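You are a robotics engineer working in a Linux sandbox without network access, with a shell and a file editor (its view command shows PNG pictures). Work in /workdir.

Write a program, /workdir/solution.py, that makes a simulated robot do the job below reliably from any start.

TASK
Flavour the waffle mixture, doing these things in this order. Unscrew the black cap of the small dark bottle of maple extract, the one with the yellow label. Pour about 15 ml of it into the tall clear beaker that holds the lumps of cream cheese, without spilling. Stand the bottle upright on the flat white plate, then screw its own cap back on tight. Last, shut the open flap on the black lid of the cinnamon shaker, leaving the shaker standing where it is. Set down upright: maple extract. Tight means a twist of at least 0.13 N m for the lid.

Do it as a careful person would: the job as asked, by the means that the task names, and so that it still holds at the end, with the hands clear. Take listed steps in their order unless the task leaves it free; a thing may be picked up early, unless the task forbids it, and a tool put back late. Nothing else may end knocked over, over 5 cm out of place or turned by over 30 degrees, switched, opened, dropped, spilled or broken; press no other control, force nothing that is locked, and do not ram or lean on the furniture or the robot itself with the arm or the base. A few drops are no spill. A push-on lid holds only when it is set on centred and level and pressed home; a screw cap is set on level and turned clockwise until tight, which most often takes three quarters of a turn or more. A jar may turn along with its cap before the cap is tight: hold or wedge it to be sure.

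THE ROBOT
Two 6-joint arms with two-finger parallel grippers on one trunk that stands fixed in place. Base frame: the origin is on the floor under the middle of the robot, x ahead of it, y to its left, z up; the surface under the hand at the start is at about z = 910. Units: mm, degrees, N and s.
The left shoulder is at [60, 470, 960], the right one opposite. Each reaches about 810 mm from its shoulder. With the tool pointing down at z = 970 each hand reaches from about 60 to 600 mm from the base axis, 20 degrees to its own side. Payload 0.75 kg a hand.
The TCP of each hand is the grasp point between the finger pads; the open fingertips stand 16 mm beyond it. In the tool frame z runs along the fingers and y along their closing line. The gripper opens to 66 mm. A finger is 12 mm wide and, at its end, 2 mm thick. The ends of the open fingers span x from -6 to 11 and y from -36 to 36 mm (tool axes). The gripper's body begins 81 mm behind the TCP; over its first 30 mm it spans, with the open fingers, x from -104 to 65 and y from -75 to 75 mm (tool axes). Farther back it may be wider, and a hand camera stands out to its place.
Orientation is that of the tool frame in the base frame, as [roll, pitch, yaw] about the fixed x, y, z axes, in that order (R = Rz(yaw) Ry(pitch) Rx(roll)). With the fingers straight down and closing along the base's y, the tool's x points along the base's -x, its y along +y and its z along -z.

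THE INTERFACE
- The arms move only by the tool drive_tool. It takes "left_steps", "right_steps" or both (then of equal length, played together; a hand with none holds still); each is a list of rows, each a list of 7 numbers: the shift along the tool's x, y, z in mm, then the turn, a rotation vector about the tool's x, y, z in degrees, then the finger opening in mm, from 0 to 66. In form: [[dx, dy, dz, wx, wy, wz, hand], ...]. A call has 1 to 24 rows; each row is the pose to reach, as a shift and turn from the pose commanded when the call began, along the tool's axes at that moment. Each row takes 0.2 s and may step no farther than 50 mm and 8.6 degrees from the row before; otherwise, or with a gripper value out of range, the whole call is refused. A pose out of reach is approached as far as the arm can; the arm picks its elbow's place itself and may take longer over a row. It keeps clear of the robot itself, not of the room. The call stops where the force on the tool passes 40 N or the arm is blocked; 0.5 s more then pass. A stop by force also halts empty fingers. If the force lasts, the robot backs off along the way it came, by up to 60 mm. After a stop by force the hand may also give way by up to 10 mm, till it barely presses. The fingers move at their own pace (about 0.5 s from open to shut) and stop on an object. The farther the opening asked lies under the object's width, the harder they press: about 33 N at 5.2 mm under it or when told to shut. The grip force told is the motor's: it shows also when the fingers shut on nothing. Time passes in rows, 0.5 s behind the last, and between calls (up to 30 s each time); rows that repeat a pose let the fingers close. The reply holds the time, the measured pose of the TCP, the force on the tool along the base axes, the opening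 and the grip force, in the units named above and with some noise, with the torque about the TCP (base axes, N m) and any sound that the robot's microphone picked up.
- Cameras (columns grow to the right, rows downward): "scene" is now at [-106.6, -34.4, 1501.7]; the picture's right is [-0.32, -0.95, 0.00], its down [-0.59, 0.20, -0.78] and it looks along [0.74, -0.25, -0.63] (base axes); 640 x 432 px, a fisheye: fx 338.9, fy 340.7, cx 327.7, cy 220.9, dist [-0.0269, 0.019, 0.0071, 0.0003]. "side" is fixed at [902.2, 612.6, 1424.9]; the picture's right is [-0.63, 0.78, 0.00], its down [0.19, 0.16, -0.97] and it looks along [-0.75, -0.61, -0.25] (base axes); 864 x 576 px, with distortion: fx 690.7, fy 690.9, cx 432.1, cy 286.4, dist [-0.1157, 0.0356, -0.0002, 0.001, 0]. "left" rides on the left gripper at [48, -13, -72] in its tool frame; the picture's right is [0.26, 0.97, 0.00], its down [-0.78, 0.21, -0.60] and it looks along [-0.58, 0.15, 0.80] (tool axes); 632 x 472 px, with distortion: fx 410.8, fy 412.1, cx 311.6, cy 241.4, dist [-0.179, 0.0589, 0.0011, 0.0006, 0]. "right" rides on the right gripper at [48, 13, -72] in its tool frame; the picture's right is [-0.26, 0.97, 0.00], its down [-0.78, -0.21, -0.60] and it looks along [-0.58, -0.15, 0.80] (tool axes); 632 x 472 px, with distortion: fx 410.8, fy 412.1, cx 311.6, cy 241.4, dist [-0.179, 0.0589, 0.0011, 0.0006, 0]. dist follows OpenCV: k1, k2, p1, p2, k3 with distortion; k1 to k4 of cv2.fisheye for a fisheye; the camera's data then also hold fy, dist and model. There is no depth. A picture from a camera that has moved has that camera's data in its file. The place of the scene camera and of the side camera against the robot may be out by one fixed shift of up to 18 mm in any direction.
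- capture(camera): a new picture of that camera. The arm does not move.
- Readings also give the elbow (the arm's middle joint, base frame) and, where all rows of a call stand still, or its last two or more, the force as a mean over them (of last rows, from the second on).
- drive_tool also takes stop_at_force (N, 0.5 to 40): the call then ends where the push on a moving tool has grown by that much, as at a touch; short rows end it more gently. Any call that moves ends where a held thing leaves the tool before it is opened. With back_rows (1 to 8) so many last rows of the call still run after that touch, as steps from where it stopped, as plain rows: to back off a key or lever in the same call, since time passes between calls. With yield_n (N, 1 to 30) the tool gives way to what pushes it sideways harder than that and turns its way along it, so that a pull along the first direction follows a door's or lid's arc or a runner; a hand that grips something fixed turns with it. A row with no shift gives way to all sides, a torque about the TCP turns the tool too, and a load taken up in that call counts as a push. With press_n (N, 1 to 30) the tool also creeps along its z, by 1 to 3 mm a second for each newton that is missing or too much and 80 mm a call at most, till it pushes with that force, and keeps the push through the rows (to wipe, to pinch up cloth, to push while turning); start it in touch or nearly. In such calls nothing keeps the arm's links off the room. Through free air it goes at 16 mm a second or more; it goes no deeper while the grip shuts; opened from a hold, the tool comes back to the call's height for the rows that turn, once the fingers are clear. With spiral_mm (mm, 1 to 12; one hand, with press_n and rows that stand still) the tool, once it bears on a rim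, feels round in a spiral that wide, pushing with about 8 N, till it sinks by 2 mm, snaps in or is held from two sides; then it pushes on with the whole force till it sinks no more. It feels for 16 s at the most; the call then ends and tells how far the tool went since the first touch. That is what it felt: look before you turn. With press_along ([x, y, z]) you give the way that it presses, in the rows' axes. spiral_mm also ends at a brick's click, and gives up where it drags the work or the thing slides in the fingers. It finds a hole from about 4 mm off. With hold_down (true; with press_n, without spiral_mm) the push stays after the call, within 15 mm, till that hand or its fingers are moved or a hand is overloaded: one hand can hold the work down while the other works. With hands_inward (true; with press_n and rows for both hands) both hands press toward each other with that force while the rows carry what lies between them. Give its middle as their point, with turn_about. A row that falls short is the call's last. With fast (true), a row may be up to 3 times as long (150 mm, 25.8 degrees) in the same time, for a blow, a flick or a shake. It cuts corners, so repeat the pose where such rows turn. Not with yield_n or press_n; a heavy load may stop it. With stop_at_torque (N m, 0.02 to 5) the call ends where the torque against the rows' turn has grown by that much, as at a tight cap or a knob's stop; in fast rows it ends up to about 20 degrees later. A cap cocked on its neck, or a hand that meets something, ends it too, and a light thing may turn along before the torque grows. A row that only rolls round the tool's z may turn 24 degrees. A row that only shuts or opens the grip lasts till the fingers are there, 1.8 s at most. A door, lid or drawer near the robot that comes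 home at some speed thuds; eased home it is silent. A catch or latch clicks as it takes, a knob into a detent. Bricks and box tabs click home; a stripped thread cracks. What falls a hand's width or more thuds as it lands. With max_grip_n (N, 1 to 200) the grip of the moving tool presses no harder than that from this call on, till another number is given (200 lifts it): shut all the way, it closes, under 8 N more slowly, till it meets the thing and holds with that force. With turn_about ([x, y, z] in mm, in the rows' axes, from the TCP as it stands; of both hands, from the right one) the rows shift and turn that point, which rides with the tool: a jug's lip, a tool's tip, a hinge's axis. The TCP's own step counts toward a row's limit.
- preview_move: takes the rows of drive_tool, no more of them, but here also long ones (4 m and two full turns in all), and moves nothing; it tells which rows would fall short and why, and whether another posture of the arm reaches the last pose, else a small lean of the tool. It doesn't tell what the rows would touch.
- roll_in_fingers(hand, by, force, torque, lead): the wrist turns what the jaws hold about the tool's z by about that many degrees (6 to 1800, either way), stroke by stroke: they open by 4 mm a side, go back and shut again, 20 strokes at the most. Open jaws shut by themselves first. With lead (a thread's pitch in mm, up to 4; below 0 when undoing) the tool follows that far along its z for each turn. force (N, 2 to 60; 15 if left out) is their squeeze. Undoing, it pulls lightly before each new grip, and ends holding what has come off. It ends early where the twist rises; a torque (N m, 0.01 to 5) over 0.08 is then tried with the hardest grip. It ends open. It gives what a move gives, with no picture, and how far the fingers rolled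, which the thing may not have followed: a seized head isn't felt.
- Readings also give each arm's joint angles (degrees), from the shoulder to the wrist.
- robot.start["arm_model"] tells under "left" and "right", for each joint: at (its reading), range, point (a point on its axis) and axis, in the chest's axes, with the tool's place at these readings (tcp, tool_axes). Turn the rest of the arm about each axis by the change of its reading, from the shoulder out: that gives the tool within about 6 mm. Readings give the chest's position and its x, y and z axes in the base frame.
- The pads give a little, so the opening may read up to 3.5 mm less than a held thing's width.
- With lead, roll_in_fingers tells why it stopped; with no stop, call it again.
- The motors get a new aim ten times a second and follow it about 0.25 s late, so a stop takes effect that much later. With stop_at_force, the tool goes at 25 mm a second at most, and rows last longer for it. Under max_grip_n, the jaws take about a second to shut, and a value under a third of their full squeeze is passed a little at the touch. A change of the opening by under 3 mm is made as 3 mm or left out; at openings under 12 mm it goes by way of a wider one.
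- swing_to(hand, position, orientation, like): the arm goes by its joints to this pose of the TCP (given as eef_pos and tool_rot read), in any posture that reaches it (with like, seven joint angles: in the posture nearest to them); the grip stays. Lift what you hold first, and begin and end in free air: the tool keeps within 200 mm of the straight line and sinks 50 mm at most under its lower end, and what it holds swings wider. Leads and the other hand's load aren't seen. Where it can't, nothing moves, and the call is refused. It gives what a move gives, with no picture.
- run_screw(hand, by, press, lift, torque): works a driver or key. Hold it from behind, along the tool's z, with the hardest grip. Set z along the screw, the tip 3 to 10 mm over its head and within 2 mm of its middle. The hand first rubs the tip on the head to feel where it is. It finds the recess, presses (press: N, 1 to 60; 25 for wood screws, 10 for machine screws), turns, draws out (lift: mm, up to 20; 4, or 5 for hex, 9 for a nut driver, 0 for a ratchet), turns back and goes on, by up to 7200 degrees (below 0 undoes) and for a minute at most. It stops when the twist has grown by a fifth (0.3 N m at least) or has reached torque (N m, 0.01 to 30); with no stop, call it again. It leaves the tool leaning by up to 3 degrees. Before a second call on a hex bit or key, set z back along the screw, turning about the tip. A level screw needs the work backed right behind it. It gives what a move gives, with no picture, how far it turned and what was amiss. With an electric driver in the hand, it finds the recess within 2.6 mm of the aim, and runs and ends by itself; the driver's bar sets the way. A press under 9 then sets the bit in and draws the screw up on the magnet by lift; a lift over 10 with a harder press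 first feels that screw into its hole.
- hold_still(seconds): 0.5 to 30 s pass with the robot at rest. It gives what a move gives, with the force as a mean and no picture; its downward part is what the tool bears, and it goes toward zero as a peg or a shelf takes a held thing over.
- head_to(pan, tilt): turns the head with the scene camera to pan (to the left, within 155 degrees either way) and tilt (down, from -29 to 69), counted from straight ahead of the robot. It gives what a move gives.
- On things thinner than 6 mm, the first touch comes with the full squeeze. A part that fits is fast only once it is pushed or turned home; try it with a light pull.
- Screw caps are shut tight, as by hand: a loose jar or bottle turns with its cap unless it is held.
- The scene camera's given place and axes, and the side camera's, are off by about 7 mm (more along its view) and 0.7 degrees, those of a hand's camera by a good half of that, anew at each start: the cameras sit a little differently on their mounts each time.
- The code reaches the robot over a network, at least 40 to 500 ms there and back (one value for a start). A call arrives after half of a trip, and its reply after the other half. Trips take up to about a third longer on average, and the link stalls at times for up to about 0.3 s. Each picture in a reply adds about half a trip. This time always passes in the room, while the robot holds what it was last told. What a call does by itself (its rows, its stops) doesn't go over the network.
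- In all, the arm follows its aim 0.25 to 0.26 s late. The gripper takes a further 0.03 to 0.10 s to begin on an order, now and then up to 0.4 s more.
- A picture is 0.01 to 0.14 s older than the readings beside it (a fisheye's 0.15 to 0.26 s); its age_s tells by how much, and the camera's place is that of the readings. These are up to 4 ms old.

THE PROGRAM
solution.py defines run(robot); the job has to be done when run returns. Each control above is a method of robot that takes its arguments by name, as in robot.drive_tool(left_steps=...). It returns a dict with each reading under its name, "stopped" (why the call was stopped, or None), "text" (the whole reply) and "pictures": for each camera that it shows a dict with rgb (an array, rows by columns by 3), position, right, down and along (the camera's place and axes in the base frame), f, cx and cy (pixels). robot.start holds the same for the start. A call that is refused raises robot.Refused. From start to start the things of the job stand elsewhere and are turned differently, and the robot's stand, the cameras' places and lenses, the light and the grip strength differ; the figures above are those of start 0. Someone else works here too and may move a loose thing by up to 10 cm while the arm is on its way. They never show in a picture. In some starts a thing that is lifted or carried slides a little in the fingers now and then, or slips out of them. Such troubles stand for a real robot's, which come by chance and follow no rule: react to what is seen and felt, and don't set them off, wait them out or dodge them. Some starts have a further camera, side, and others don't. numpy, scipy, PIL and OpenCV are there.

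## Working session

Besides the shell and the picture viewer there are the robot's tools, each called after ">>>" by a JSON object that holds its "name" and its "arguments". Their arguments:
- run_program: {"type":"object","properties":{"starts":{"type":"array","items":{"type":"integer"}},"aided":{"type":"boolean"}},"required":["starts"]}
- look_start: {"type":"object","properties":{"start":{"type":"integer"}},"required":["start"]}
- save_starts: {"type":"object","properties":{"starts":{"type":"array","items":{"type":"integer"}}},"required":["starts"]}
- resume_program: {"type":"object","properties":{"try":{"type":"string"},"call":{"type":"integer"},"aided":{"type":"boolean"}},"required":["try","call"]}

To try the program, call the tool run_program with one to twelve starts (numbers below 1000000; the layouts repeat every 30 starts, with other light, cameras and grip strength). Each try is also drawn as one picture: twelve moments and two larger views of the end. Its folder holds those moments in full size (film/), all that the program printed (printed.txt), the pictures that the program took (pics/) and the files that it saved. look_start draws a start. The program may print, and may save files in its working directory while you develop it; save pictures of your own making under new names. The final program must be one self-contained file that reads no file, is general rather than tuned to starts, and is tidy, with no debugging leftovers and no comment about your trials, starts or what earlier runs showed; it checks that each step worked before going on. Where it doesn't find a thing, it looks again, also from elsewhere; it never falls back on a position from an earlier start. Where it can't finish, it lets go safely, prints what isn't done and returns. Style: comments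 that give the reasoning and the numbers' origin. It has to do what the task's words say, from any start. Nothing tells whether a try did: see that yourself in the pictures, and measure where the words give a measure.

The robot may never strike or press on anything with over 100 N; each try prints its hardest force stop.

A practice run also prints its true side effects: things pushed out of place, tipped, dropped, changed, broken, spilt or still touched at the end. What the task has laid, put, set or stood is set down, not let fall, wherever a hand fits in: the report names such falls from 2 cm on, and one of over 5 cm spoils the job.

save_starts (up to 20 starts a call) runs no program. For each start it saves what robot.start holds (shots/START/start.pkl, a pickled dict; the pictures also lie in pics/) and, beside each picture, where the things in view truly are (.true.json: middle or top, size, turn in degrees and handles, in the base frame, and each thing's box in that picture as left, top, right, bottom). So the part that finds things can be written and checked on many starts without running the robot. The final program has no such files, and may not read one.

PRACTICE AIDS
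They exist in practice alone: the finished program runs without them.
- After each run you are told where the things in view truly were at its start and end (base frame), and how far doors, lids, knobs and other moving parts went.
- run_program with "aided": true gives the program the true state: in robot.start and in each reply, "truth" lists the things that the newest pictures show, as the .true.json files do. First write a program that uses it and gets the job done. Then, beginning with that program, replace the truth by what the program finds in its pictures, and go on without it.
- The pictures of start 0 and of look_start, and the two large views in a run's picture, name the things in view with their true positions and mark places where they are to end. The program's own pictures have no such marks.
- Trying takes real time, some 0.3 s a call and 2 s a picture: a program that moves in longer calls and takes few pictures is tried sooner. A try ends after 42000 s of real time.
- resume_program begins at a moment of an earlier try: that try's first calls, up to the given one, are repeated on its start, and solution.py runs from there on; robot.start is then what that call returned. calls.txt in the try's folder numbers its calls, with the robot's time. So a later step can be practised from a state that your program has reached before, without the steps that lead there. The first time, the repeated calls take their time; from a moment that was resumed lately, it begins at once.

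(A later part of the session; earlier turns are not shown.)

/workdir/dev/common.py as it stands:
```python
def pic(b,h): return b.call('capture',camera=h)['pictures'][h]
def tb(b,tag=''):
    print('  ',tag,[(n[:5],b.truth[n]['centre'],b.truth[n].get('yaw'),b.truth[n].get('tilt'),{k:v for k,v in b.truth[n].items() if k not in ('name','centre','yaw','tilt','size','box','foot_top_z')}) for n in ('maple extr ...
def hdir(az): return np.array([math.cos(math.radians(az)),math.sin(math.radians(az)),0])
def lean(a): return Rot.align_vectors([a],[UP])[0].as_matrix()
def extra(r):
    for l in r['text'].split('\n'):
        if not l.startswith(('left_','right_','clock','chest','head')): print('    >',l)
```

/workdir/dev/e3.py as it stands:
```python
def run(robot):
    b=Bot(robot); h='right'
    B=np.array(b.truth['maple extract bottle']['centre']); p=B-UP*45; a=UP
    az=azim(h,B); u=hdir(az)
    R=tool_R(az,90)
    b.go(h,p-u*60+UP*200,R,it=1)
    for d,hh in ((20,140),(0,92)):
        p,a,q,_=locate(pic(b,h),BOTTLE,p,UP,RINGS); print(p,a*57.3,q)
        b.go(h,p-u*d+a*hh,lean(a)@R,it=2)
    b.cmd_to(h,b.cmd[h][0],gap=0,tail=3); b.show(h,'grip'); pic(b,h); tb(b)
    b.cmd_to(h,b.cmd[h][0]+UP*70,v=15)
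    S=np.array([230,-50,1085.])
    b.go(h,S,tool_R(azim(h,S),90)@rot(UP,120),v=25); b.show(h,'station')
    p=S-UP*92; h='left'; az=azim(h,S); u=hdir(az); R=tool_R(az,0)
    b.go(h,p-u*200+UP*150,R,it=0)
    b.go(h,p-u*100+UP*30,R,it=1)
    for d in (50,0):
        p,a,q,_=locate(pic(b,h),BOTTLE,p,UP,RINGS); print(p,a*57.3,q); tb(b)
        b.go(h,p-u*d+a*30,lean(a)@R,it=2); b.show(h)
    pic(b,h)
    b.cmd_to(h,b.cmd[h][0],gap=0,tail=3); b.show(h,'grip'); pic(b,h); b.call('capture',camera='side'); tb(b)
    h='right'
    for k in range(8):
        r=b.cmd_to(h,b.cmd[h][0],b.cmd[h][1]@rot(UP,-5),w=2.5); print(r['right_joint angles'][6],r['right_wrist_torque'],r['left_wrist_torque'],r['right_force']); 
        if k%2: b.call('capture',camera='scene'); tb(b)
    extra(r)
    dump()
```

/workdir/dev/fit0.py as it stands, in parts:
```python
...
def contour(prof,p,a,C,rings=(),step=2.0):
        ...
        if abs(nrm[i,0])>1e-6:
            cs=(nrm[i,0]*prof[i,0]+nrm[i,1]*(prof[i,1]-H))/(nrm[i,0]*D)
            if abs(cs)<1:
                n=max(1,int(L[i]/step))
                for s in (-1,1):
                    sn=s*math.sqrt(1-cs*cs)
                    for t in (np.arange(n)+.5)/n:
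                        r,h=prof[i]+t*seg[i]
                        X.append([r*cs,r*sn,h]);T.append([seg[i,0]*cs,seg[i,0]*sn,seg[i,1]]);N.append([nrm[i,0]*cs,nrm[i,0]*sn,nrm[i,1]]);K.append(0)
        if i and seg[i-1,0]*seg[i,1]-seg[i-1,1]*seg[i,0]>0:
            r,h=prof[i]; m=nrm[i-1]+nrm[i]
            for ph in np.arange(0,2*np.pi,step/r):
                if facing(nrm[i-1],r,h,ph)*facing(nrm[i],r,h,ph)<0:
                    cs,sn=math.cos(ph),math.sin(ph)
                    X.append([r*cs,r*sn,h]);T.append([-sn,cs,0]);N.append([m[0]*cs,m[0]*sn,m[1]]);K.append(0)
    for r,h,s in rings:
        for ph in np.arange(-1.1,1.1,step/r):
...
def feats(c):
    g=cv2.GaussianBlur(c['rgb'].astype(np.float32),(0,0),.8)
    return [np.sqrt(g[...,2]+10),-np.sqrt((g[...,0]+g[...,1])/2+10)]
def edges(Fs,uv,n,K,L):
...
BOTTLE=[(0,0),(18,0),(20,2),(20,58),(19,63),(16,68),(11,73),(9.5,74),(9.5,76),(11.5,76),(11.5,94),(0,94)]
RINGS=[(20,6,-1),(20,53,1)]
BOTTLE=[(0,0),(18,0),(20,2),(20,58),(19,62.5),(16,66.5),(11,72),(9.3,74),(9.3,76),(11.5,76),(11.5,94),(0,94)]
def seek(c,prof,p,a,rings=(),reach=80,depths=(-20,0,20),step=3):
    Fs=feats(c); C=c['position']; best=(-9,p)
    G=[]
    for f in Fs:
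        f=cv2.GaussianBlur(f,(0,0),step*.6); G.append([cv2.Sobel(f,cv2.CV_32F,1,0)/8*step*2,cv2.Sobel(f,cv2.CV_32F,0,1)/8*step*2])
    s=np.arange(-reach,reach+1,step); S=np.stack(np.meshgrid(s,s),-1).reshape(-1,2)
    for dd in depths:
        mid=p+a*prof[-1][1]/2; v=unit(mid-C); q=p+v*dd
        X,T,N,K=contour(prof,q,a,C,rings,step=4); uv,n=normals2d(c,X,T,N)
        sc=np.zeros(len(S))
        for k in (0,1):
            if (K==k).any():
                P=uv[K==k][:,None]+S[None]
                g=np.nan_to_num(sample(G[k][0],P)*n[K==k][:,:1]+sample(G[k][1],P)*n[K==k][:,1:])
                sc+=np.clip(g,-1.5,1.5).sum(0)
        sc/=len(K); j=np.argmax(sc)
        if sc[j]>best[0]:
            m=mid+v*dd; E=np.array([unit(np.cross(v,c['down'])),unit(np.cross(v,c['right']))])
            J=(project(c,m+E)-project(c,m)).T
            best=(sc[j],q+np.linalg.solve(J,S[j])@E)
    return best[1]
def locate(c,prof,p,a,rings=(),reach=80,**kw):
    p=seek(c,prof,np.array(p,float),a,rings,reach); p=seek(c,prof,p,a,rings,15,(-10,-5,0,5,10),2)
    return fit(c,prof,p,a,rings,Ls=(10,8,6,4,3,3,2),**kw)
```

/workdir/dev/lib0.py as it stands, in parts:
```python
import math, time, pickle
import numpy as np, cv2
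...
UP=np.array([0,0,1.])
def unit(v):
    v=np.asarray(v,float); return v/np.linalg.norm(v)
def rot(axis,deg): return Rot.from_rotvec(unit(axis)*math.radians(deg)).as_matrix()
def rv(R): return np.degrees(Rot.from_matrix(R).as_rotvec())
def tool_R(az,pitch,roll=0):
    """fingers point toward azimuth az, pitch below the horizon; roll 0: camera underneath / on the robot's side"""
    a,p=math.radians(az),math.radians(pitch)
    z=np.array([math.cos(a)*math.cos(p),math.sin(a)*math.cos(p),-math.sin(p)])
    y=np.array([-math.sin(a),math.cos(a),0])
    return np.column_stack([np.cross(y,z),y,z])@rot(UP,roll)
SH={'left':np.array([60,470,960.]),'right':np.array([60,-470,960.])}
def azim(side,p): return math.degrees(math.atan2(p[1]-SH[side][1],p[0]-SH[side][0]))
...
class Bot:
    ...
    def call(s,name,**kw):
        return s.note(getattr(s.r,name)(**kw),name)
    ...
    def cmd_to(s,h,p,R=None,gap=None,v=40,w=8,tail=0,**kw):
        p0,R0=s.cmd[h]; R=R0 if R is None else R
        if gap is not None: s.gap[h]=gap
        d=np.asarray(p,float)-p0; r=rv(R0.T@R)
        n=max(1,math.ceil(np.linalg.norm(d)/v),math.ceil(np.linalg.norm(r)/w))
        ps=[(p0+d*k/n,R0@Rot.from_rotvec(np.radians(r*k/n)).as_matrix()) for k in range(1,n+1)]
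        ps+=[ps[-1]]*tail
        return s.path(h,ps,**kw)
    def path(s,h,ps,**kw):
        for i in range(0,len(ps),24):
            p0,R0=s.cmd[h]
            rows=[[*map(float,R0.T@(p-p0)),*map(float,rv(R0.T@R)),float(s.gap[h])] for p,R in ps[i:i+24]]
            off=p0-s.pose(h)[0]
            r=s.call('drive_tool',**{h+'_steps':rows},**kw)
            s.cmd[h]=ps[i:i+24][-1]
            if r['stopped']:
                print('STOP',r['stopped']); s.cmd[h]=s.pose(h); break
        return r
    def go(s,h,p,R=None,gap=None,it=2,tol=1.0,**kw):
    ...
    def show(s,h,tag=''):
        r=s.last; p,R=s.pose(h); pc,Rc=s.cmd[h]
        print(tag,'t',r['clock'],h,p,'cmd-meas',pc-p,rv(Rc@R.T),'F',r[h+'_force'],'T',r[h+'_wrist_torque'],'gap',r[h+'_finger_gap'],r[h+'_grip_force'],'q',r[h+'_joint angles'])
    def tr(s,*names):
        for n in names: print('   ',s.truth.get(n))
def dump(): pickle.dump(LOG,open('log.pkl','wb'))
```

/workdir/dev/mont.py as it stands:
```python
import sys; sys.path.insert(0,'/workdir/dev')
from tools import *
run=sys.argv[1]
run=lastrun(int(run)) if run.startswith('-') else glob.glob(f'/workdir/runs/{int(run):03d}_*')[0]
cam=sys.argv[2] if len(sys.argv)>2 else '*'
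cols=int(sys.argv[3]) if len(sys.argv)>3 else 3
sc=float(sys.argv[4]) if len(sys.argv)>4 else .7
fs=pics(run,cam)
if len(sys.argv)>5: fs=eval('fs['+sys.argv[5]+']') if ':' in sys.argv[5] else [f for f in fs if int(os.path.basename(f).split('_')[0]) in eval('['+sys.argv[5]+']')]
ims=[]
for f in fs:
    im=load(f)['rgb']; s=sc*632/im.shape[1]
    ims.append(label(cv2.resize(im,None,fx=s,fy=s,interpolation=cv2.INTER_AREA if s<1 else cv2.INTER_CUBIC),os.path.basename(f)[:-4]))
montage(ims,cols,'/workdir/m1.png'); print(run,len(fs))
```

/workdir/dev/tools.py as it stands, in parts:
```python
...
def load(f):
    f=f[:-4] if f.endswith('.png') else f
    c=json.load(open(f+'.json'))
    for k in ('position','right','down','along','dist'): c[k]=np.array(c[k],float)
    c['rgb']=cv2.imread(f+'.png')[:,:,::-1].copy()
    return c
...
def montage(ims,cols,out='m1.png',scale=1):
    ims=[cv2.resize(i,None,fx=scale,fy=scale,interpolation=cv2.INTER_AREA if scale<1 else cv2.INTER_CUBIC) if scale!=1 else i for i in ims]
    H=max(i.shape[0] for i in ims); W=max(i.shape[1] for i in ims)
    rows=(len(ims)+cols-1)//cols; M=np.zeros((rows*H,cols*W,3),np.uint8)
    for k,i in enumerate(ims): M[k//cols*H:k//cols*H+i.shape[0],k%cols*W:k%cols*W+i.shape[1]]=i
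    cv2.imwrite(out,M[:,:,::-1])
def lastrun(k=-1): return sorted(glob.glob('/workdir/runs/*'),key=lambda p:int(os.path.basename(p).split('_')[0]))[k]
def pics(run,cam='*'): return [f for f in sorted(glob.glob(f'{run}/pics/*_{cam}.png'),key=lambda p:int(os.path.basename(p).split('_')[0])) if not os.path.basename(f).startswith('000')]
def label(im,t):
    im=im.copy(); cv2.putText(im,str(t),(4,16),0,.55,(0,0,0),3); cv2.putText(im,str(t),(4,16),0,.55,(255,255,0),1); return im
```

```bash
cd /workdir; cat > dev/kin0.py <<'E'
class Kin:
    def __init__(s,m,chest):
        J=[0,1,3,4,5,6]; s.at=np.array(m['at'])[J]; s.rng=np.array(m['range'])[J]
        s.pt=np.array(m['point'])[J]+chest; s.ax=[unit(a) for a in np.array(m['axis'])[J]]
        s.tcp=np.array(m['tcp'])+chest; s.R=Rot.from_matrix(np.array(m['tool_axes']).T).as_matrix()
    def fk(s,q):
        R=np.eye(3); t=np.zeros(3); P=[];A=[]
        for k in range(6):
            P.append(R@s.pt[k]+t); A.append(R@s.ax[k])
            Q=rot(s.ax[k],q[k]-s.at[k]); t=t+R@(s.pt[k]-Q@s.pt[k]); R=R@Q
        return R@s.tcp+t,R@s.R,np.array(P),np.array(A)
    def ik(s,p,R,q):
        q=np.array(q,float)
        for _ in range(100):
            p0,R0,P,A=s.fk(q); e=np.r_[p-p0,np.radians(rv(R@R0.T))*200]
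            if np.linalg.norm(e)<.05: break
            J=np.vstack([np.cross(A,p0-P).T,A.T*200])
            d=np.degrees(J.T@np.linalg.solve(J@J.T+np.eye(6)*25,e)); q+=d*min(1,15/np.abs(d).max())
        return q,np.linalg.norm(e)
def joints(b,h): return np.array(b.last[h+'_joint angles'])[[0,1,3,4,5,6]]
def swing(b,h,p,R,seed=None):
    K=Kin(b.r.start['arm_model'][h],np.array([0,0,960.])) if 'arm_model' in b.r.start else None
    kw={}
    if K is not None:
        q=joints(b,h); q[3]=0
        if seed is not None: q=np.array(seed,float)
        q,e=K.ik(np.array(p),R,q); kw['like']=[float(v) for v in np.insert(q,2,0)]; print('swing',h,q,round(e,1))
    r=b.call('swing_to',hand=h,position=[float(v) for v in p],orientation=[float(v) for v in Rot.from_matrix(R).as_euler('xyz',degrees=True)],**kw)
    b.cmd[h]=(np.array(p,float),R); extra(r); return r
E
cat > dev/t2.py <<'E'
import sys; sys.path.insert(0,'dev')
from tools import *
exec(open('dev/lib0.py').read()); exec(open('dev/kin0.py').read())
L=pickle.load(open('runs/006_start5/log.pkl','rb'))
for h in SH:
    K=Kin(L[0][1]['arm_model'][h],np.array([0,0,960.]))
    for w,r in L[1:30:3]:
        if 'clock' in r:
            p,R,_,_=K.fk(np.array(r[h+'_joint angles'])[[0,1,3,4,5,6]])
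            print(h,p-r[h+'_eef_pos'],rv(R@Rot.from_euler('xyz',r[h+'_tool_rot'],degrees=True).as_matrix().T))
E
python3 dev/t2.py | tail -12
python3 - <<'E'
s=open('/workdir/dev/e3.py').read()
s=s.replace("    b.go(h,p-u*200+UP*150,R,it=0)\n","    swing(b,h,p-u*200+UP*60,R,[67,-30,150,0,-50,0]); b.show(h)\n").replace("        b.go(h,p-u*d+a*30,lean","        assert q>.4\n        b.go(h,p-u*d+a*30,lean")
open('/workdir/dev/e3.py','w').write(s)
s=open('/workdir/dev/lib0.py').read()
s=s.replace("            if r['stopped']:\n","            assert 'out of reach' not in r['text'],r['text'][-500:]\n            if r['stopped']:\n")
open('/workdir/dev/lib0.py','w').write(s)
E
cat dev/lib0.py dev/fit0.py dev/kin0.py dev/common.py dev/e3.py > solution.py
```

```text
left [0.1 0.1 0.1] [ 0.  0. -0.]
left [-0.4 -0.1  0.3] [ 0.   0.  -0.1]
left [-0.1  0.2  0.4] [-0.  -0.1 -0. ]
left [-0.4  0.2  0.4] [-0.  -0.1 -0. ]
right [-0.3 -0.1 -0.3] [-0.  0.  0.]
right [-0.  -0.1 -0.1] [-0.  0. -0.]
right [ 0.2  0.1 -0.3] [-0.  0.  0.]
right [-0.1 -0.3 -0.2] [-0.  0. -0.]
right [-0.  -0.  -0.3] [-0.1  0.   0. ]
right [ 0.3 -0.1 -0.3] [-0.   0.  -0.1]
right [ 0.1 -0.   0. ] [-0.   0.  -0.1]
right [-0.3 -0.   0. ] [-0. -0.  0.]
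```

>>> {"name": "run_program", "arguments": {"starts": [5], "aided": true}}

```text
start 5: the program ran to its end; ended at 55 s after 42 calls; force stops 0; side effects: extract is still touched; extract/cap is still touched; picture: runs/007_start5/film.png
truly, at the start (base frame, mm): maple extract bottle middle [349.0, -127.0, 955.0], turned -50.0 degrees; mixing beaker middle [424.0, 46.0, 1005.0], turned -7.0 degrees; side plate middle [327.0, -289.0, 920.0], turned -146.0 degrees; cinnamon shaker flap middle [379.0, 180.0, 1055.0], turned to 88.0 degrees (shut 0.0, open 110.0); tongs middle [514.0, -431.0, 925.0], turned -90.0 degrees; cinnamon shaker cap middle [380.0, 180.0, 1029.0], turned -90.0 degrees; cereal bowl middle [564.0, 377.0, 962.0], turned -90.0 degrees; cinnamon shaker middle [380.0, 180.0, 972.0], turned -90.0 degrees; lid middle [349.0, -127.0, 995.0], turned -50.0 degrees; stick blender middle [575.0, -341.0, 940.0], turned -90.0 degrees; blender button middle [575.0, -232.0, 969.0], slid to -0.0 (shut 0.0, open 3.0)
truly, at the end (base frame, mm): maple extract bottle middle [232.0, -52.0, 1036.0], turned -152.0 degrees; mixing beaker middle [424.0, 46.0, 1005.0], turned -7.0 degrees; side plate middle [327.0, -289.0, 920.0], turned -146.0 degrees; cinnamon shaker flap middle [378.0, 179.0, 1055.0], turned to 88.0 degrees (shut 0.0, open 110.0); lid middle [233.0, -52.0, 1077.0], turned -113.0 degrees; cream cheese slice middle [422.0, 31.0, 971.0]; cream cheese lump middle [420.0, 46.0, 939.0]; cinnamon shaker cap middle [379.0, 179.0, 1029.0], turned -87.0 degrees; cinnamon shaker middle [379.0, 179.0, 972.0], turned -87.0 degrees; sweetener bottle cap middle [518.0, -15.0, 917.0], turned -90.0 degrees; blender button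 middle [575.0, -232.0, 969.0], slid to -0.0 (shut 0.0, open 3.0); stick blender middle [575.0, -341.0, 940.0], turned -90.0 degrees; left gadget drawer middle [447.0, -293.0, 758.0], slid to 0.0 (shut 0.0, open 360.0); cutlery drawer middle [446.0, 165.0, 758.0], slid to 0.0 (shut 0.0, open 360.0); teaspoon measure middle [595.0, 137.0, 935.0], turned 166.0 degrees
truly, parts that move: cinnamon shaker flap turns from 0 (shut) to 110 (open) degrees: 88 at the start, 88 to 88 on the way, 88 at the end; blender button slides from 0 (shut) to 3 (open) mm: -0 at the start, -0 to -0 on the way, -0 at the end; left gadget drawer slides from 0 (shut) to 360 (open) mm: 0 at the start, 0 to 0 on the way, 0 at the end; cutlery drawer slides from 0 (shut) to 360 (open) mm: 0 at the start, 0 to 0 on the way, 0 at the end
5 -0.2] F [-8.0, -20.9, -12.6] T [0.37, -0.25, 0.0] gap 21.6 33.0 q [68.0, 20.4, 0.0, 57.2, -0.1, 102.4, 120.1]
swing left [ 71.9 -24.9 157.8  -0.  -42.8  -0. ] 0.0
 t 25.7 left [ 169.6  139.  1045.5] cmd-meas [-1.7  1.1  7.5] [-1.4 -0.2 -0.2] F [5.1, -8.1, -1.1] T [0.4, 0.11, -0.06] gap 66.0 0.0 q [71.7, -23.9, 0.0, 157.8, -0.1, -42.5, -0.2]
[ 235.7  -59.9 1001.4] [-1.6  3.5 57.2] 0.5223880597014925
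    [('maple', [230.0, -54.0, 1038.0], -152.0, 1, {}), ('lid', [230.0, -53.0, 1078.0], -152.0, 1, {})]
 t 32.9 left [ 219.9  -12.5 1032.7] cmd-meas [0.6 0.2 5.1] [-1.  -0.3 -0.3] F [-2.2, 2.7, 4.7] T [0.47, 0.25, 0.1] gap 66.0 0.0 q [71.5, 10.2, 0.0, 128.7, -0.4, -52.9, -0.3]
[ 245.5  -83.8 1008.3] [ 1.6  3.8 57.2] 0.5050505050505051
    [('maple', [230.0, -53.0, 1038.0], -152.0, 1, {}), ('lid', [230.0, -53.0, 1078.0], -152.0, 1, {})]
 t 37.2 left [ 247.8  -83.2 1036.2] cmd-meas [0.  0.3 9.5] [-0.9 -0.3  0. ] F [-0.9, 1.4, 0.1] T [-0.43, -0.04, 0.06] gap 66.0 0.0 q [71.0, 19.8, 0.0, 111.0, -1.2, -43.8, 3.8]
grip t 40.0 left [ 243.3  -84.7 1036. ] cmd-meas [4.5 1.8 9.7] [-1.1  0.   0.5] F [-3.0, 1.8, 2.1] T [-0.17, -0.16, -0.03] gap 29.7 33.1 q [71.4, 19.8, 0.0, 111.0, -1.4, -43.7, 3.6]
    [('maple', [231.0, -53.0, 1038.0], -152.0, 1, {}), ('lid', [232.0, -53.0, 1078.0], -152.0, 1, {})]
116.6 [-0.3, 0.21, -0.26] [-0.3, -0.24, 0.21] [2.3, 5.5, 4.2]
111.7 [-0.34, 0.31, -0.27] [-0.48, -0.35, 0.18] [7.2, 15.3, 11.6]
    [('maple', [232.0, -52.0, 1037.0], -152.0, 1, {}), ('lid', [232.0, -52.0, 1077.0], -143.0, 1, {})]
106.4 [0.06, 0.0, -0.2] [0.18, -0.06, 0.14] [1.4, -2.9, -1.8]
101.3 [0.13, 0.04, -0.11] [0.17, -0.09, 0.12] [0.2, -3.3, -1.5]
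    [('maple', [232.0, -52.0, 1036.0], -152.0, 1, {}), ('lid', [233.0, -52.0, 1076.0], -133.0, 1, {})]
95.9 [0.22, -0.25, -0.12] [0.16, 0.02, 0.11] [1.6, -0.3, -1.7]
90.9 [0.25, -0.11, -0.03] [0.09, -0.02, 0.01] [1.9, 0.4, 0.4]
    [('maple', [232.0, -52.0, 1036.0], -151.0, 1, {}), ('lid', [233.0, -52.0, 1076.0], -123.0, 1, {})]
86.0 [0.5, -0.17, -0.06] [0.45, 0.13, 0.15] [-6.3, -18.1, -15.0]
81.1 [0.44, -0.11, -0.01] [0.33, 0.02, 0.1] [-6.2, -19.9, -15.4]
    [('maple', [232.0, -52.0, 1036.0], -152.0, 1, {}), ('lid', [233.0, -52.0, 1077.0], -113.0, 1, {})]
    > right joints allow a turn about the tool's z of: [90.0, -250.0]
```

```bash
cd /workdir; python3 dev/mont.py -1 '*' 3 .8 2:8; tail -18 runs/007*/calls.txt | cut -c1-100 | tr '\n' ';'
```

```text
/workdir/runs/007_start5 6
25 36.1 s drive_tool;26 37.2 s drive_tool;27 37.6 s capture;28 40.0 s drive_tool;29 40.4 s capture;30 41.0 s capture;31 42.6 s drive_tool;32 43.9 s drive_tool;33 44.3 s capture;34 45.8 s drive_tool;35 47.1 s drive_tool;36 47.5 s capture;37 49.5 s drive_tool;38 50.8 s drive_tool;39 51.3 s capture;40 53.0 s drive_tool;41 54.5 s drive_tool;42 55.0 s capture;
```

View /workdir/m1.png

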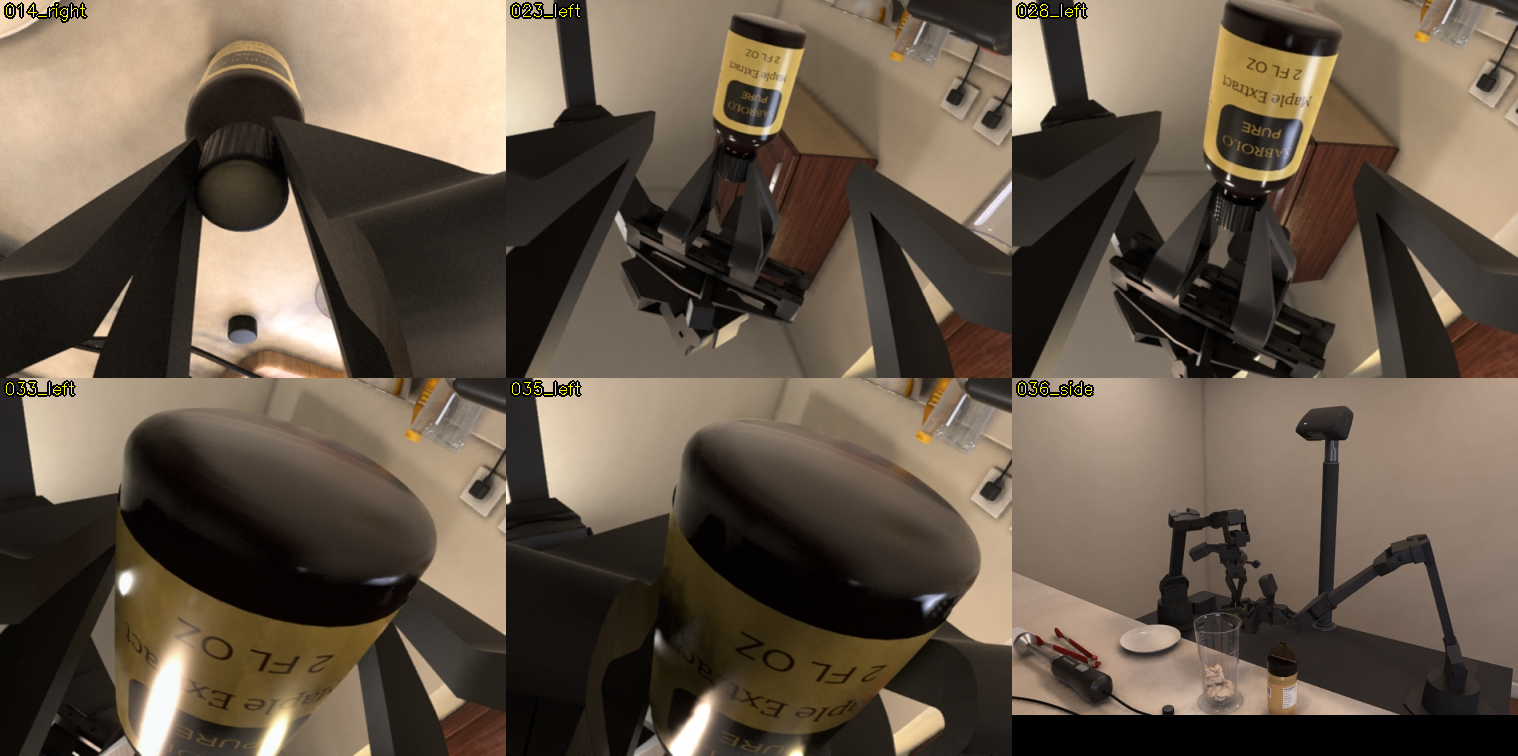

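```bash
cd /workdir; python3 - <<'E'
s=open('dev/fit0.py').read()
s=s.replace("N.append([nrm[i,0]*cs,nrm[i,0]*sn,nrm[i,1]]);K.append(0)","N.append([nrm[i,0]*cs,nrm[i,0]*sn,nrm[i,1]]);K.append(int(bool(rings) and rings[0][1]<h<rings[1][1]))")
s=s.replace("    return [np.sqrt(g[...,2]+10),-np.sqrt((g[...,0]+g[...,1])/2+10)]","    r,gr,bl=g[...,0],g[...,1],g[...,2]\n    y=np.maximum(gr-bl-1.0*np.abs(r-gr-.1*gr),0)\n    return [np.sqrt(g.max(2)+10),-10*y/(gr+60)*2]")
s=s.replace("depths=(-20,0,20)","depths=(-30,-20,-10,0,10,20,30)")
open('dev/fit0.py','w').write(s)
E
cat > dev/t1.py <<'E'
import sys; sys.path.insert(0,'dev')
from tools import *
exec(open('dev/lib0.py').read()); exec(open('dev/fit0.py').read())
ims=[]
for f,p in [(f,[349,-127,912]) for f in pics('runs/003_start5','right')[1:]+pics('runs/005_start5','right')[:5]]+[(f,[230,-53,993]) for f in pics('runs/007_start5','left')[:2]]:
    c=load(f); im=c['rgb'].copy(); t=time.time()
    p,a,q,(uv,n,d,g,X,K)=locate(c,BOTTLE,p,UP,RINGS)
    print(p,a*57.3,round(q,2),round(time.time()-t,2))
E
python3 dev/t1.py
```

```text
[ 362.7 -128.2  911.7] [ 0.7  2.2 57.3] 0.86 0.23
[ 350.9 -130.1  915.1] [ 0.8  2.5 57.2] 0.91 0.29
[ 339.5 -128.9  915.5] [ 1.6  2.9 57.2] 0.88 0.24
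[ 338.8 -129.2  915. ] [ 1.1  2.2 57.2] 0.83 0.22
[ 339.5 -128.9  914.9] [ 0.4  1.4 57.3] 0.56 0.22
[ 357.  -128.9  912.8] [-0.9  0.8 57.3] 0.71 0.24
[ 353.8 -128.3  914.2] [-1.2  0.5 57.3] 0.66 0.22
[ 352.2 -128.1  914.6] [-1.5  0.2 57.3] 0.55 0.22
[ 351.1 -128.2  915.8] [-1.6  0.5 57.3] 0.61 0.27
[ 350.1 -128.2  916. ] [-1.6  0.5 57.3] 0.62 0.25
[ 234.4  -56.6 1000.3] [ 0.2  4.8 57.1] 0.67 0.23
[233.1 -55.5 999.1] [ 1.2  2.2 57.2] 0.66 0.22
```

```bash
cd /workdir; python3 - <<'E'
s=open('/workdir/dev/e3.py').read()
s=s.replace("    swing(b,h,p-u*200+UP*60,R,[67,-30,150,0,-50,0]); b.show(h)\n","    swing(b,h,p-u*150+UP*200,R,[67,-30,150,0,-50,0])\n").replace("@rot(UP,120)","@rot(UP,160)")
s=s[:s.index("    for k in range(8):")]+"""    for k in range(10):
        r=b.cmd_to(h,b.cmd[h][0]+UP*(0 if k<1 else .3),b.cmd[h][1]@rot(UP,-30),w=8); print(r['right_joint angles'][6],r['right_wrist_torque'][2],r['right_eef_pos'],r['left_eef_pos'],r['right_force']); extra(r) if 'sound' in r['text'] or 'heard' in r['text'] else 0
        b.call('capture',camera='left'); tb(b)
    r=b.cmd_to(h,b.cmd[h][0]+UP*30,v=3); extra(r); b.show(h); b.show('left'); pic(b,'left'); pic(b,'right'); tb(b)
    dump()
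"""
open('/workdir/dev/e3.py','w').write(s)
s=open('/workdir/dev/lib0.py').read()
s=s.replace("import math, time, pickle","import math, time, pickle, warnings\nwarnings.simplefilter('ignore')")
open('/workdir/dev/lib0.py','w').write(s)
E
cat dev/lib0.py dev/fit0.py dev/kin0.py dev/common.py dev/e3.py > solution.py
```

```text
(no output)
```

>>> {"name": "run_program", "arguments": {"starts": [5], "aided": true}}

```text
start 5: the program ran to its end; ended at 70 s after 53 calls; force stops 0; side effects: extract is still touched; extract/cap is still touched; picture: runs/008_start5/film.png
truly, at the start (base frame, mm): maple extract bottle middle [349.0, -127.0, 955.0], turned -50.0 degrees; mixing beaker middle [424.0, 46.0, 1005.0], turned -7.0 degrees; side plate middle [327.0, -289.0, 920.0], turned -146.0 degrees; cinnamon shaker flap middle [379.0, 180.0, 1055.0], turned to 88.0 degrees (shut 0.0, open 110.0); tongs middle [514.0, -431.0, 925.0], turned -90.0 degrees; cinnamon shaker cap middle [380.0, 180.0, 1029.0], turned -90.0 degrees; cereal bowl middle [564.0, 377.0, 962.0], turned -90.0 degrees; cinnamon shaker middle [380.0, 180.0, 972.0], turned -90.0 degrees; lid middle [349.0, -127.0, 995.0], turned -50.0 degrees; stick blender middle [575.0, -341.0, 940.0], turned -90.0 degrees; blender button middle [575.0, -232.0, 969.0], slid to -0.0 (shut 0.0, open 3.0)
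truly, at the end (base frame, mm): maple extract bottle middle [230.0, -56.0, 1034.0], turned 168.0 degrees; mixing beaker middle [424.0, 46.0, 1005.0], turned -7.0 degrees; side plate middle [327.0, -289.0, 920.0], turned -146.0 degrees; cinnamon shaker flap middle [379.0, 180.0, 1055.0], turned to 88.0 degrees (shut 0.0, open 110.0); lid middle [229.0, -55.0, 1112.0], turned 108.0 degrees; cream cheese slice middle [422.0, 31.0, 971.0]; cream cheese lump middle [420.0, 46.0, 939.0]; cinnamon shaker cap middle [380.0, 180.0, 1029.0], turned -90.0 degrees; cinnamon shaker middle [380.0, 180.0, 972.0], turned -90.0 degrees; sweetener bottle cap middle [518.0, -15.0, 917.0], turned -90.0 degrees; blender button middle [575.0, -232.0, 969.0], slid to -0.0 (shut 0.0, open 3.0); cutlery drawer middle [446.0, 165.0, 758.0], slid to 0.0 (shut 0.0, open 360.0); stick blender middle [575.0, -341.0, 940.0], turned -90.0 degrees; left gadget drawer middle [447.0, -293.0, 758.0], slid to 0.0 (shut 0.0, open 360.0); teaspoon measure middle [595.0, 137.0, 935.0], turned 166.0 degrees; amber sweetener bottle middle [649.0, 94.0, 976.0], turned -90.0 degrees
truly, parts that move: cinnamon shaker flap turns from 0 (shut) to 110 (open) degrees: 88 at the start, 88 to 88 on the way, 88 at the end; blender button slides from 0 (shut) to 3 (open) mm: -0 at the start, -0 to -0 on the way, -0 at the end; left gadget drawer slides from 0 (shut) to 360 (open) mm: 0 at the start, 0 to 0 on the way, 0 at the end; cutlery drawer slides from 0 (shut) to 360 (open) mm: 0 at the start, 0 to 0 on the way, 0 at the end
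10.9, 2.8] T [-0.12, -0.1, -0.08] gap 35.6 32.9 q [71.7, 16.6, 0.0, 118.5, -0.6, -47.4, 2.7]
    [('maple', [229.0, -54.0, 1036.0], 168.0, 1, {}), ('lid', [230.0, -54.0, 1076.0], 168.0, 1, {})]
130.5 -0.04 [231.3, -50.1, 1082.8] [233.3, -56.6, 1024.4] [-0.9, -4.0, -4.7]
    [('maple', [230.0, -55.0, 1035.0], 168.0, 1, {}), ('lid', [231.0, -54.0, 1075.0], -163.0, 2, {})]
100.8 -0.05 [231.3, -50.5, 1083.0] [233.6, -56.7, 1024.3] [2.8, 3.9, 3.6]
    [('maple', [231.0, -55.0, 1034.0], 168.0, 2, {}), ('lid', [232.0, -54.0, 1075.0], -133.0, 2, {})]
70.7 -0.03 [231.4, -51.4, 1083.2] [233.7, -56.8, 1024.1] [-4.0, -15.7, -10.5]
    [('maple', [231.0, -55.0, 1034.0], 168.0, 2, {}), ('lid', [232.0, -55.0, 1075.0], -103.0, 2, {})]
40.1 -0.14 [232.2, -51.9, 1083.5] [234.4, -56.9, 1024.4] [-1.8, -5.5, -2.0]
    [('maple', [231.0, -55.0, 1034.0], 168.0, 2, {}), ('lid', [233.0, -54.0, 1076.0], -72.0, 2, {})]
10.2 -0.1 [232.9, -52.1, 1083.5] [234.6, -56.8, 1023.8] [2.5, 6.9, 6.9]
    [('maple', [232.0, -55.0, 1034.0], 168.0, 2, {}), ('lid', [233.0, -54.0, 1075.0], -43.0, 2, {})]
-19.7 -0.02 [233.7, -52.5, 1083.4] [234.5, -56.9, 1023.5] [2.8, 0.0, -0.1]
    [('maple', [232.0, -55.0, 1034.0], 168.0, 2, {}), ('lid', [233.0, -54.0, 1076.0], -13.0, 3, {})]
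-49.8 -0.08 [233.7, -52.5, 1084.0] [233.9, -57.2, 1023.9] [1.5, -0.7, 0.2]
    [('maple', [231.0, -55.0, 1034.0], 168.0, 2, {}), ('lid', [232.0, -55.0, 1076.0], 17.0, 3, {})]
-79.6 -0.07 [233.5, -52.1, 1085.0] [233.3, -57.6, 1024.4] [-8.1, -22.5, -17.0]
    [('maple', [230.0, -55.0, 1035.0], 168.0, 2, {}), ('lid', [232.0, -55.0, 1077.0], 47.0, 3, {})]
-109.5 -0.11 [233.4, -51.7, 1085.5] [233.1, -57.8, 1024.5] [-2.4, -9.4, -5.5]
    [('maple', [230.0, -56.0, 1035.0], 168.0, 2, {}), ('lid', [232.0, -55.0, 1078.0], 77.0, 2, {})]
-139.7 0.02 [232.2, -51.1, 1085.8] [232.9, -58.0, 1024.4] [0.5, -2.5, -2.4]
    [('maple', [230.0, -56.0, 1035.0], 168.0, 2, {}), ('lid', [231.0, -55.0, 1078.0], 107.0, 2, {})]
    > right joints allow a turn about the tool's z of: [310.0, -30.0]
 t 69.0 right [ 230.2  -50.9 1120. ] cmd-meas [-0.8 -0.4  3.3] [0.9 0.7 0.3] F [-8.9, -20.4, -15.9] T [0.35, -0.18, -0.05] gap 21.3 32.8 q [68.0, 22.9, 0.0, 46.4, -0.3, 110.6, -139.9]
 t 69.0 left [ 232.5  -58.  1024.5] cmd-meas [-0.1 -0.4  9.6] [-0.9 -0.4  0.1] F [-0.2, 2.9, 1.2] T [-0.26, -0.14, -0.03] gap 35.6 33.6 q [71.7, 17.0, 0.0, 118.2, -0.7, -47.5, 2.8]
    [('maple', [230.0, -56.0, 1034.0], 168.0, 1, {}), ('lid', [229.0, -55.0, 1112.0], 108.0, 2, {})]
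```

```bash
cd /workdir; python3 dev/mont.py -1 '*' 3 .8 -3:; tail -3 runs/008*/calls.txt | cut -c1-100 | tr '\n' ';'
```

```text
/workdir/runs/008_start5 3
51 69.0 s drive_tool;52 69.4 s capture;53 70.0 s capture;
```

View /workdir/m1.png

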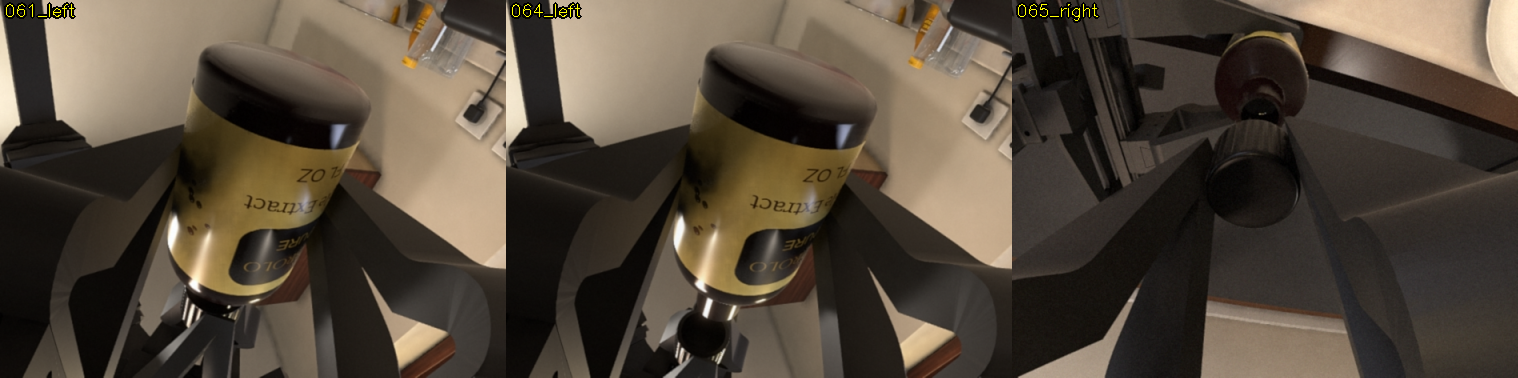

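```bash
cd /workdir; cat > dev/e4.py <<'E'
def run(robot):
    b=Bot(robot); b.gap={'left':0,'right':0}
    h='right'
    b.cmd_to(h,b.cmd[h][0]+UP*30)
    P=np.array([265,-170,1100.]); R=tool_R(azim(h,P),90)
    b.go(h,P,R,it=0); P[2]=960; b.go(h,P,R,it=1); P[2]=929; b.go(h,P,R,it=1,v=10); pic(b,h); tb(b)
    b.cmd_to(h,b.cmd[h][0],gap=66,tail=2); b.cmd_to(h,b.cmd[h][0]+UP*40);pic(b,h); tb(b); b.cmd_to(h,b.cmd[h][0]+UP*120)
    K=np.array([424,46,0.]); az=azim(h,K)
    b.go(h,K-hdir(az)*210+UP*1080,tool_R(az,48),it=1); b.show(h); pic(b,h)
    h='left'
    p,R=b.cmd[h]; b.cmd_to(h,p+UP*170,v=25)
    az=azim(h,K); P=K+hdir(az-90)*70+UP*1165; az=azim(h,P); R=tool_R(az,0)
    b.go(h,P+UP*20,R,v=25,it=0); b.go(h,P,R,it=1); b.show(h); pic(b,h); pic(b,'right'); tb(b)
    Rc=b.cmd[h][1]
    for ang in (40,50,55,60,65,70,75,80,85,90,95,100,105):
        r=b.cmd_to(h,b.cmd[h][0],Rc@rot(UP,-ang),w=4,tail=5); extra(r) if r['text'].count('\n')>21 else 0
        pic(b,'right'); print(ang,r['clock'],r['left_joint angles'][4:],b.truth['maple extract bottle']['tilt'],b.truth['maple extract bottle']['centre'])
        if ang in (80,95): b.call('capture',camera='side'); b.call('capture',camera='scene'); pic(b,'left')
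    tb(b); b.tr('mixing beaker'); print(list(b.truth))
    dump()
E
cat dev/lib0.py dev/fit0.py dev/kin0.py dev/common.py dev/e4.py > solution.py
```

```text
(no output)
```

>>> {"name": "resume_program", "arguments": {"try": "008_start5", "call": 53, "aided": true}}

```text
start 5: the program ran to its end; ended at 145 s after 52 calls; force stops 0; side effects: extract tipped; extract is still touched; picture: runs/009_start5/film.png
truly, at the start (base frame, mm): maple extract bottle middle [349.0, -127.0, 955.0], turned -50.0 degrees; mixing beaker middle [424.0, 46.0, 1005.0], turned -7.0 degrees; side plate middle [327.0, -289.0, 920.0], turned -146.0 degrees; cinnamon shaker flap middle [379.0, 180.0, 1055.0], turned to 88.0 degrees (shut 0.0, open 110.0); tongs middle [514.0, -431.0, 925.0], turned -90.0 degrees; cinnamon shaker cap middle [380.0, 180.0, 1029.0], turned -90.0 degrees; cereal bowl middle [564.0, 377.0, 962.0], turned -90.0 degrees; cinnamon shaker middle [380.0, 180.0, 972.0], turned -90.0 degrees; lid middle [349.0, -127.0, 995.0], turned -50.0 degrees; stick blender middle [575.0, -341.0, 940.0], turned -90.0 degrees; blender button middle [575.0, -232.0, 969.0], slid to -0.0 (shut 0.0, open 3.0)
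truly, at the end (base frame, mm): maple extract bottle middle [376.0, 6.0, 1155.0], turned 101.0 degrees; mixing beaker middle [424.0, 46.0, 1005.0], turned -7.0 degrees; side plate middle [327.0, -289.0, 920.0], turned -146.0 degrees; cinnamon shaker flap middle [379.0, 180.0, 1055.0], turned to 88.0 degrees (shut 0.0, open 110.0); lid middle [265.0, -171.0, 919.0], turned -48.0 degrees; cinnamon shaker cap middle [380.0, 180.0, 1029.0], turned -90.0 degrees; cinnamon shaker middle [380.0, 180.0, 972.0], turned -90.0 degrees; sweetener bottle cap middle [518.0, -15.0, 917.0], turned -90.0 degrees; blender button middle [575.0, -232.0, 969.0], slid to -0.0 (shut 0.0, open 3.0); stick blender middle [575.0, -341.0, 940.0], turned -90.0 degrees; amber sweetener bottle middle [649.0, 94.0, 976.0], turned -90.0 degrees; teaspoon measure middle [595.0, 137.0, 935.0], turned 166.0 degrees; half teaspoon measure middle [620.0, 157.0, 933.0], turned 160.0 degrees; left gadget drawer middle [447.0, -293.0, 758.0], slid to 0.0 (shut 0.0, open 360.0); tongs middle [514.0, -431.0, 925.0], turned -90.0 degrees; tablespoon measure middle [631.0, 185.0, 938.0], turned 173.0 degrees
truly, parts that move: cinnamon shaker flap turns from 0 (shut) to 110 (open) degrees: 88 at the start, 88 to 88 on the way, 88 at the end; blender button slides from 0 (shut) to 3 (open) mm: -0 at the start, -0 to -0 on the way, -0 at the end; left gadget drawer slides from 0 (shut) to 360 (open) mm: 0 at the start, 0 to 0 on the way, 0 at the end; cutlery drawer slides from 0 (shut) to 360 (open) mm: 0 at the start, 0 to 0 on the way, 0 at the end
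99.1 left [ 372.     0.3 1165.2] cmd-meas [-0.1 -1.5 -5.6] [ 0.2 -0.1 -0. ] F [3.1, -0.3, 5.5] T [0.39, 0.19, -0.03] gap 35.6 32.9 q [56.4, 3.5, 0.0, 104.0, 0.1, -17.4, -0.4]
    [('maple', [368.0, 2.0, 1173.0], -176.0, 2, {}), ('lid', [265.0, -171.0, 919.0], -48.0, 0, {})]
    > left joints allow a turn about the tool's z of: [210.0, -130.0]
40 104.4 [0.6, -18.0, 39.1] 38 [373.0, 5.0, 1170.0]
    > left joints allow a turn about the tool's z of: [220.0, -130.0]
50 107.6 [1.0, -17.9, 48.3] 48 [374.0, 6.0, 1167.0]
    > left joints allow a turn about the tool's z of: [230.0, -120.0]
55 110.5 [1.4, -18.0, 53.0] 53 [375.0, 6.0, 1166.0]
    > left joints allow a turn about the tool's z of: [230.0, -120.0]
60 113.4 [0.6, -18.1, 58.9] 58 [374.0, 5.0, 1165.0]
    > left joints allow a turn about the tool's z of: [240.0, -110.0]
65 116.4 [0.6, -18.1, 64.0] 63 [374.0, 5.0, 1164.0]
    > left joints allow a turn about the tool's z of: [240.0, -100.0]
70 119.4 [0.3, -17.9, 69.5] 69 [374.0, 5.0, 1162.0]
    > left joints allow a turn about the tool's z of: [250.0, -100.0]
75 122.3 [2.0, -17.9, 73.0] 74 [376.0, 7.0, 1161.0]
    > left joints allow a turn about the tool's z of: [250.0, -90.0]
80 125.3 [0.2, -17.9, 79.5] 78 [375.0, 6.0, 1160.0]
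    > left joints allow a turn about the tool's z of: [260.0, -90.0]
85 130.1 [1.3, -18.0, 83.5] 84 [376.0, 7.0, 1159.0]
    > left joints allow a turn about the tool's z of: [260.0, -80.0]
90 133.0 [1.5, -17.9, 88.1] 88 [376.0, 7.0, 1158.0]
    > left joints allow a turn about the tool's z of: [270.0, -80.0]
95 136.0 [0.3, -18.0, 94.6] 94 [375.0, 6.0, 1157.0]
    > left joints allow a turn about the tool's z of: [270.0, -70.0]
100 140.8 [-0.3, -18.0, 100.0] 99 [375.0, 5.0, 1156.0]
    > left joints allow a turn about the tool's z of: [280.0, -70.0]
105 143.7 [1.0, -17.9, 103.5] 103 [376.0, 6.0, 1155.0]
    [('maple', [376.0, 6.0, 1155.0], 101.0, 103, {}), ('lid', [265.0, -171.0, 919.0], -48.0, 0, {})]
    {'name': 'mixing beaker', 'centre': [424.0, 46.0, 1005.0], 'size': [108.0, 100.0, 190.0], 'yaw': -7.0, 'tilt': 0, 'foot_top_z': [910.0, 1100.0]}
['maple extract bottle', 'mixing beaker', 'side plate', 'cinnamon shaker flap', 'lid', 'cream cheese slice', 'cream cheese lump', 'cinnamon shaker cap', 'cinnamon shaker', 'sweetener bottle cap', 'blender button', 'cutlery drawer', 'stick blender', 'left gadget drawer', 'teaspoon measure', 'amber sweetener bottle', 'tongs', 'blender cord', 'half teaspoon measure', 'tablespoon measure']
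```

```bash
cd /workdir; python3 -c "
import sys; sys.path.insert(0,'dev')
from tools import *
fs=pics(lastrun(),'right'); print(len(fs))
ims=[label(load(f)['rgb'][::-1,::-1][:,170:450],a) for f,a in zip(fs[-14:],(0,40,50,55,60,65,70,75,80,85,90,95,100,105))]
montage(ims,7)
"; cat runs/009*/calls.txt | tr '\n' ';' | cut -c1-1500 | tail -c 900
```

```text
18
ve_tool;32 44.7 s capture;33 46.7 s drive_tool;34 47.1 s capture;35 49.0 s drive_tool;36 49.5 s capture;37 51.5 s drive_tool;38 51.9 s capture;39 53.8 s drive_tool;40 54.2 s capture;41 56.1 s drive_tool;42 56.6 s capture;43 58.5 s drive_tool;44 58.9 s capture;45 60.8 s drive_tool;46 61.2 s capture;47 63.1 s drive_tool;48 63.5 s capture;49 65.5 s drive_tool;50 65.9 s capture;51 69.0 s drive_tool;52 69.4 s capture;53 70.0 s capture;54 71.5 s drive_tool;55 76.4 s drive_tool;56 78.1 s drive_tool;57 79.2 s drive_tool;58 80.7 s drive_tool;59 81.8 s drive_tool;60 82.2 s capture;61 85.2 s drive_tool;62 86.3 s drive_tool;63 86.7 s capture;64 88.4 s drive_tool;65 90.5 s drive_tool;66 91.6 s drive_tool;67 92.0 s capture;68 94.5 s drive_tool;69 96.8 s drive_tool;70 97.9 s drive_tool;71 99.1 s drive_tool;72 99.5 s capture;73 100.1 s capture;74 104.4 s drive_tool;75 104.8 s capture;76 107.6 s drive_t
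```

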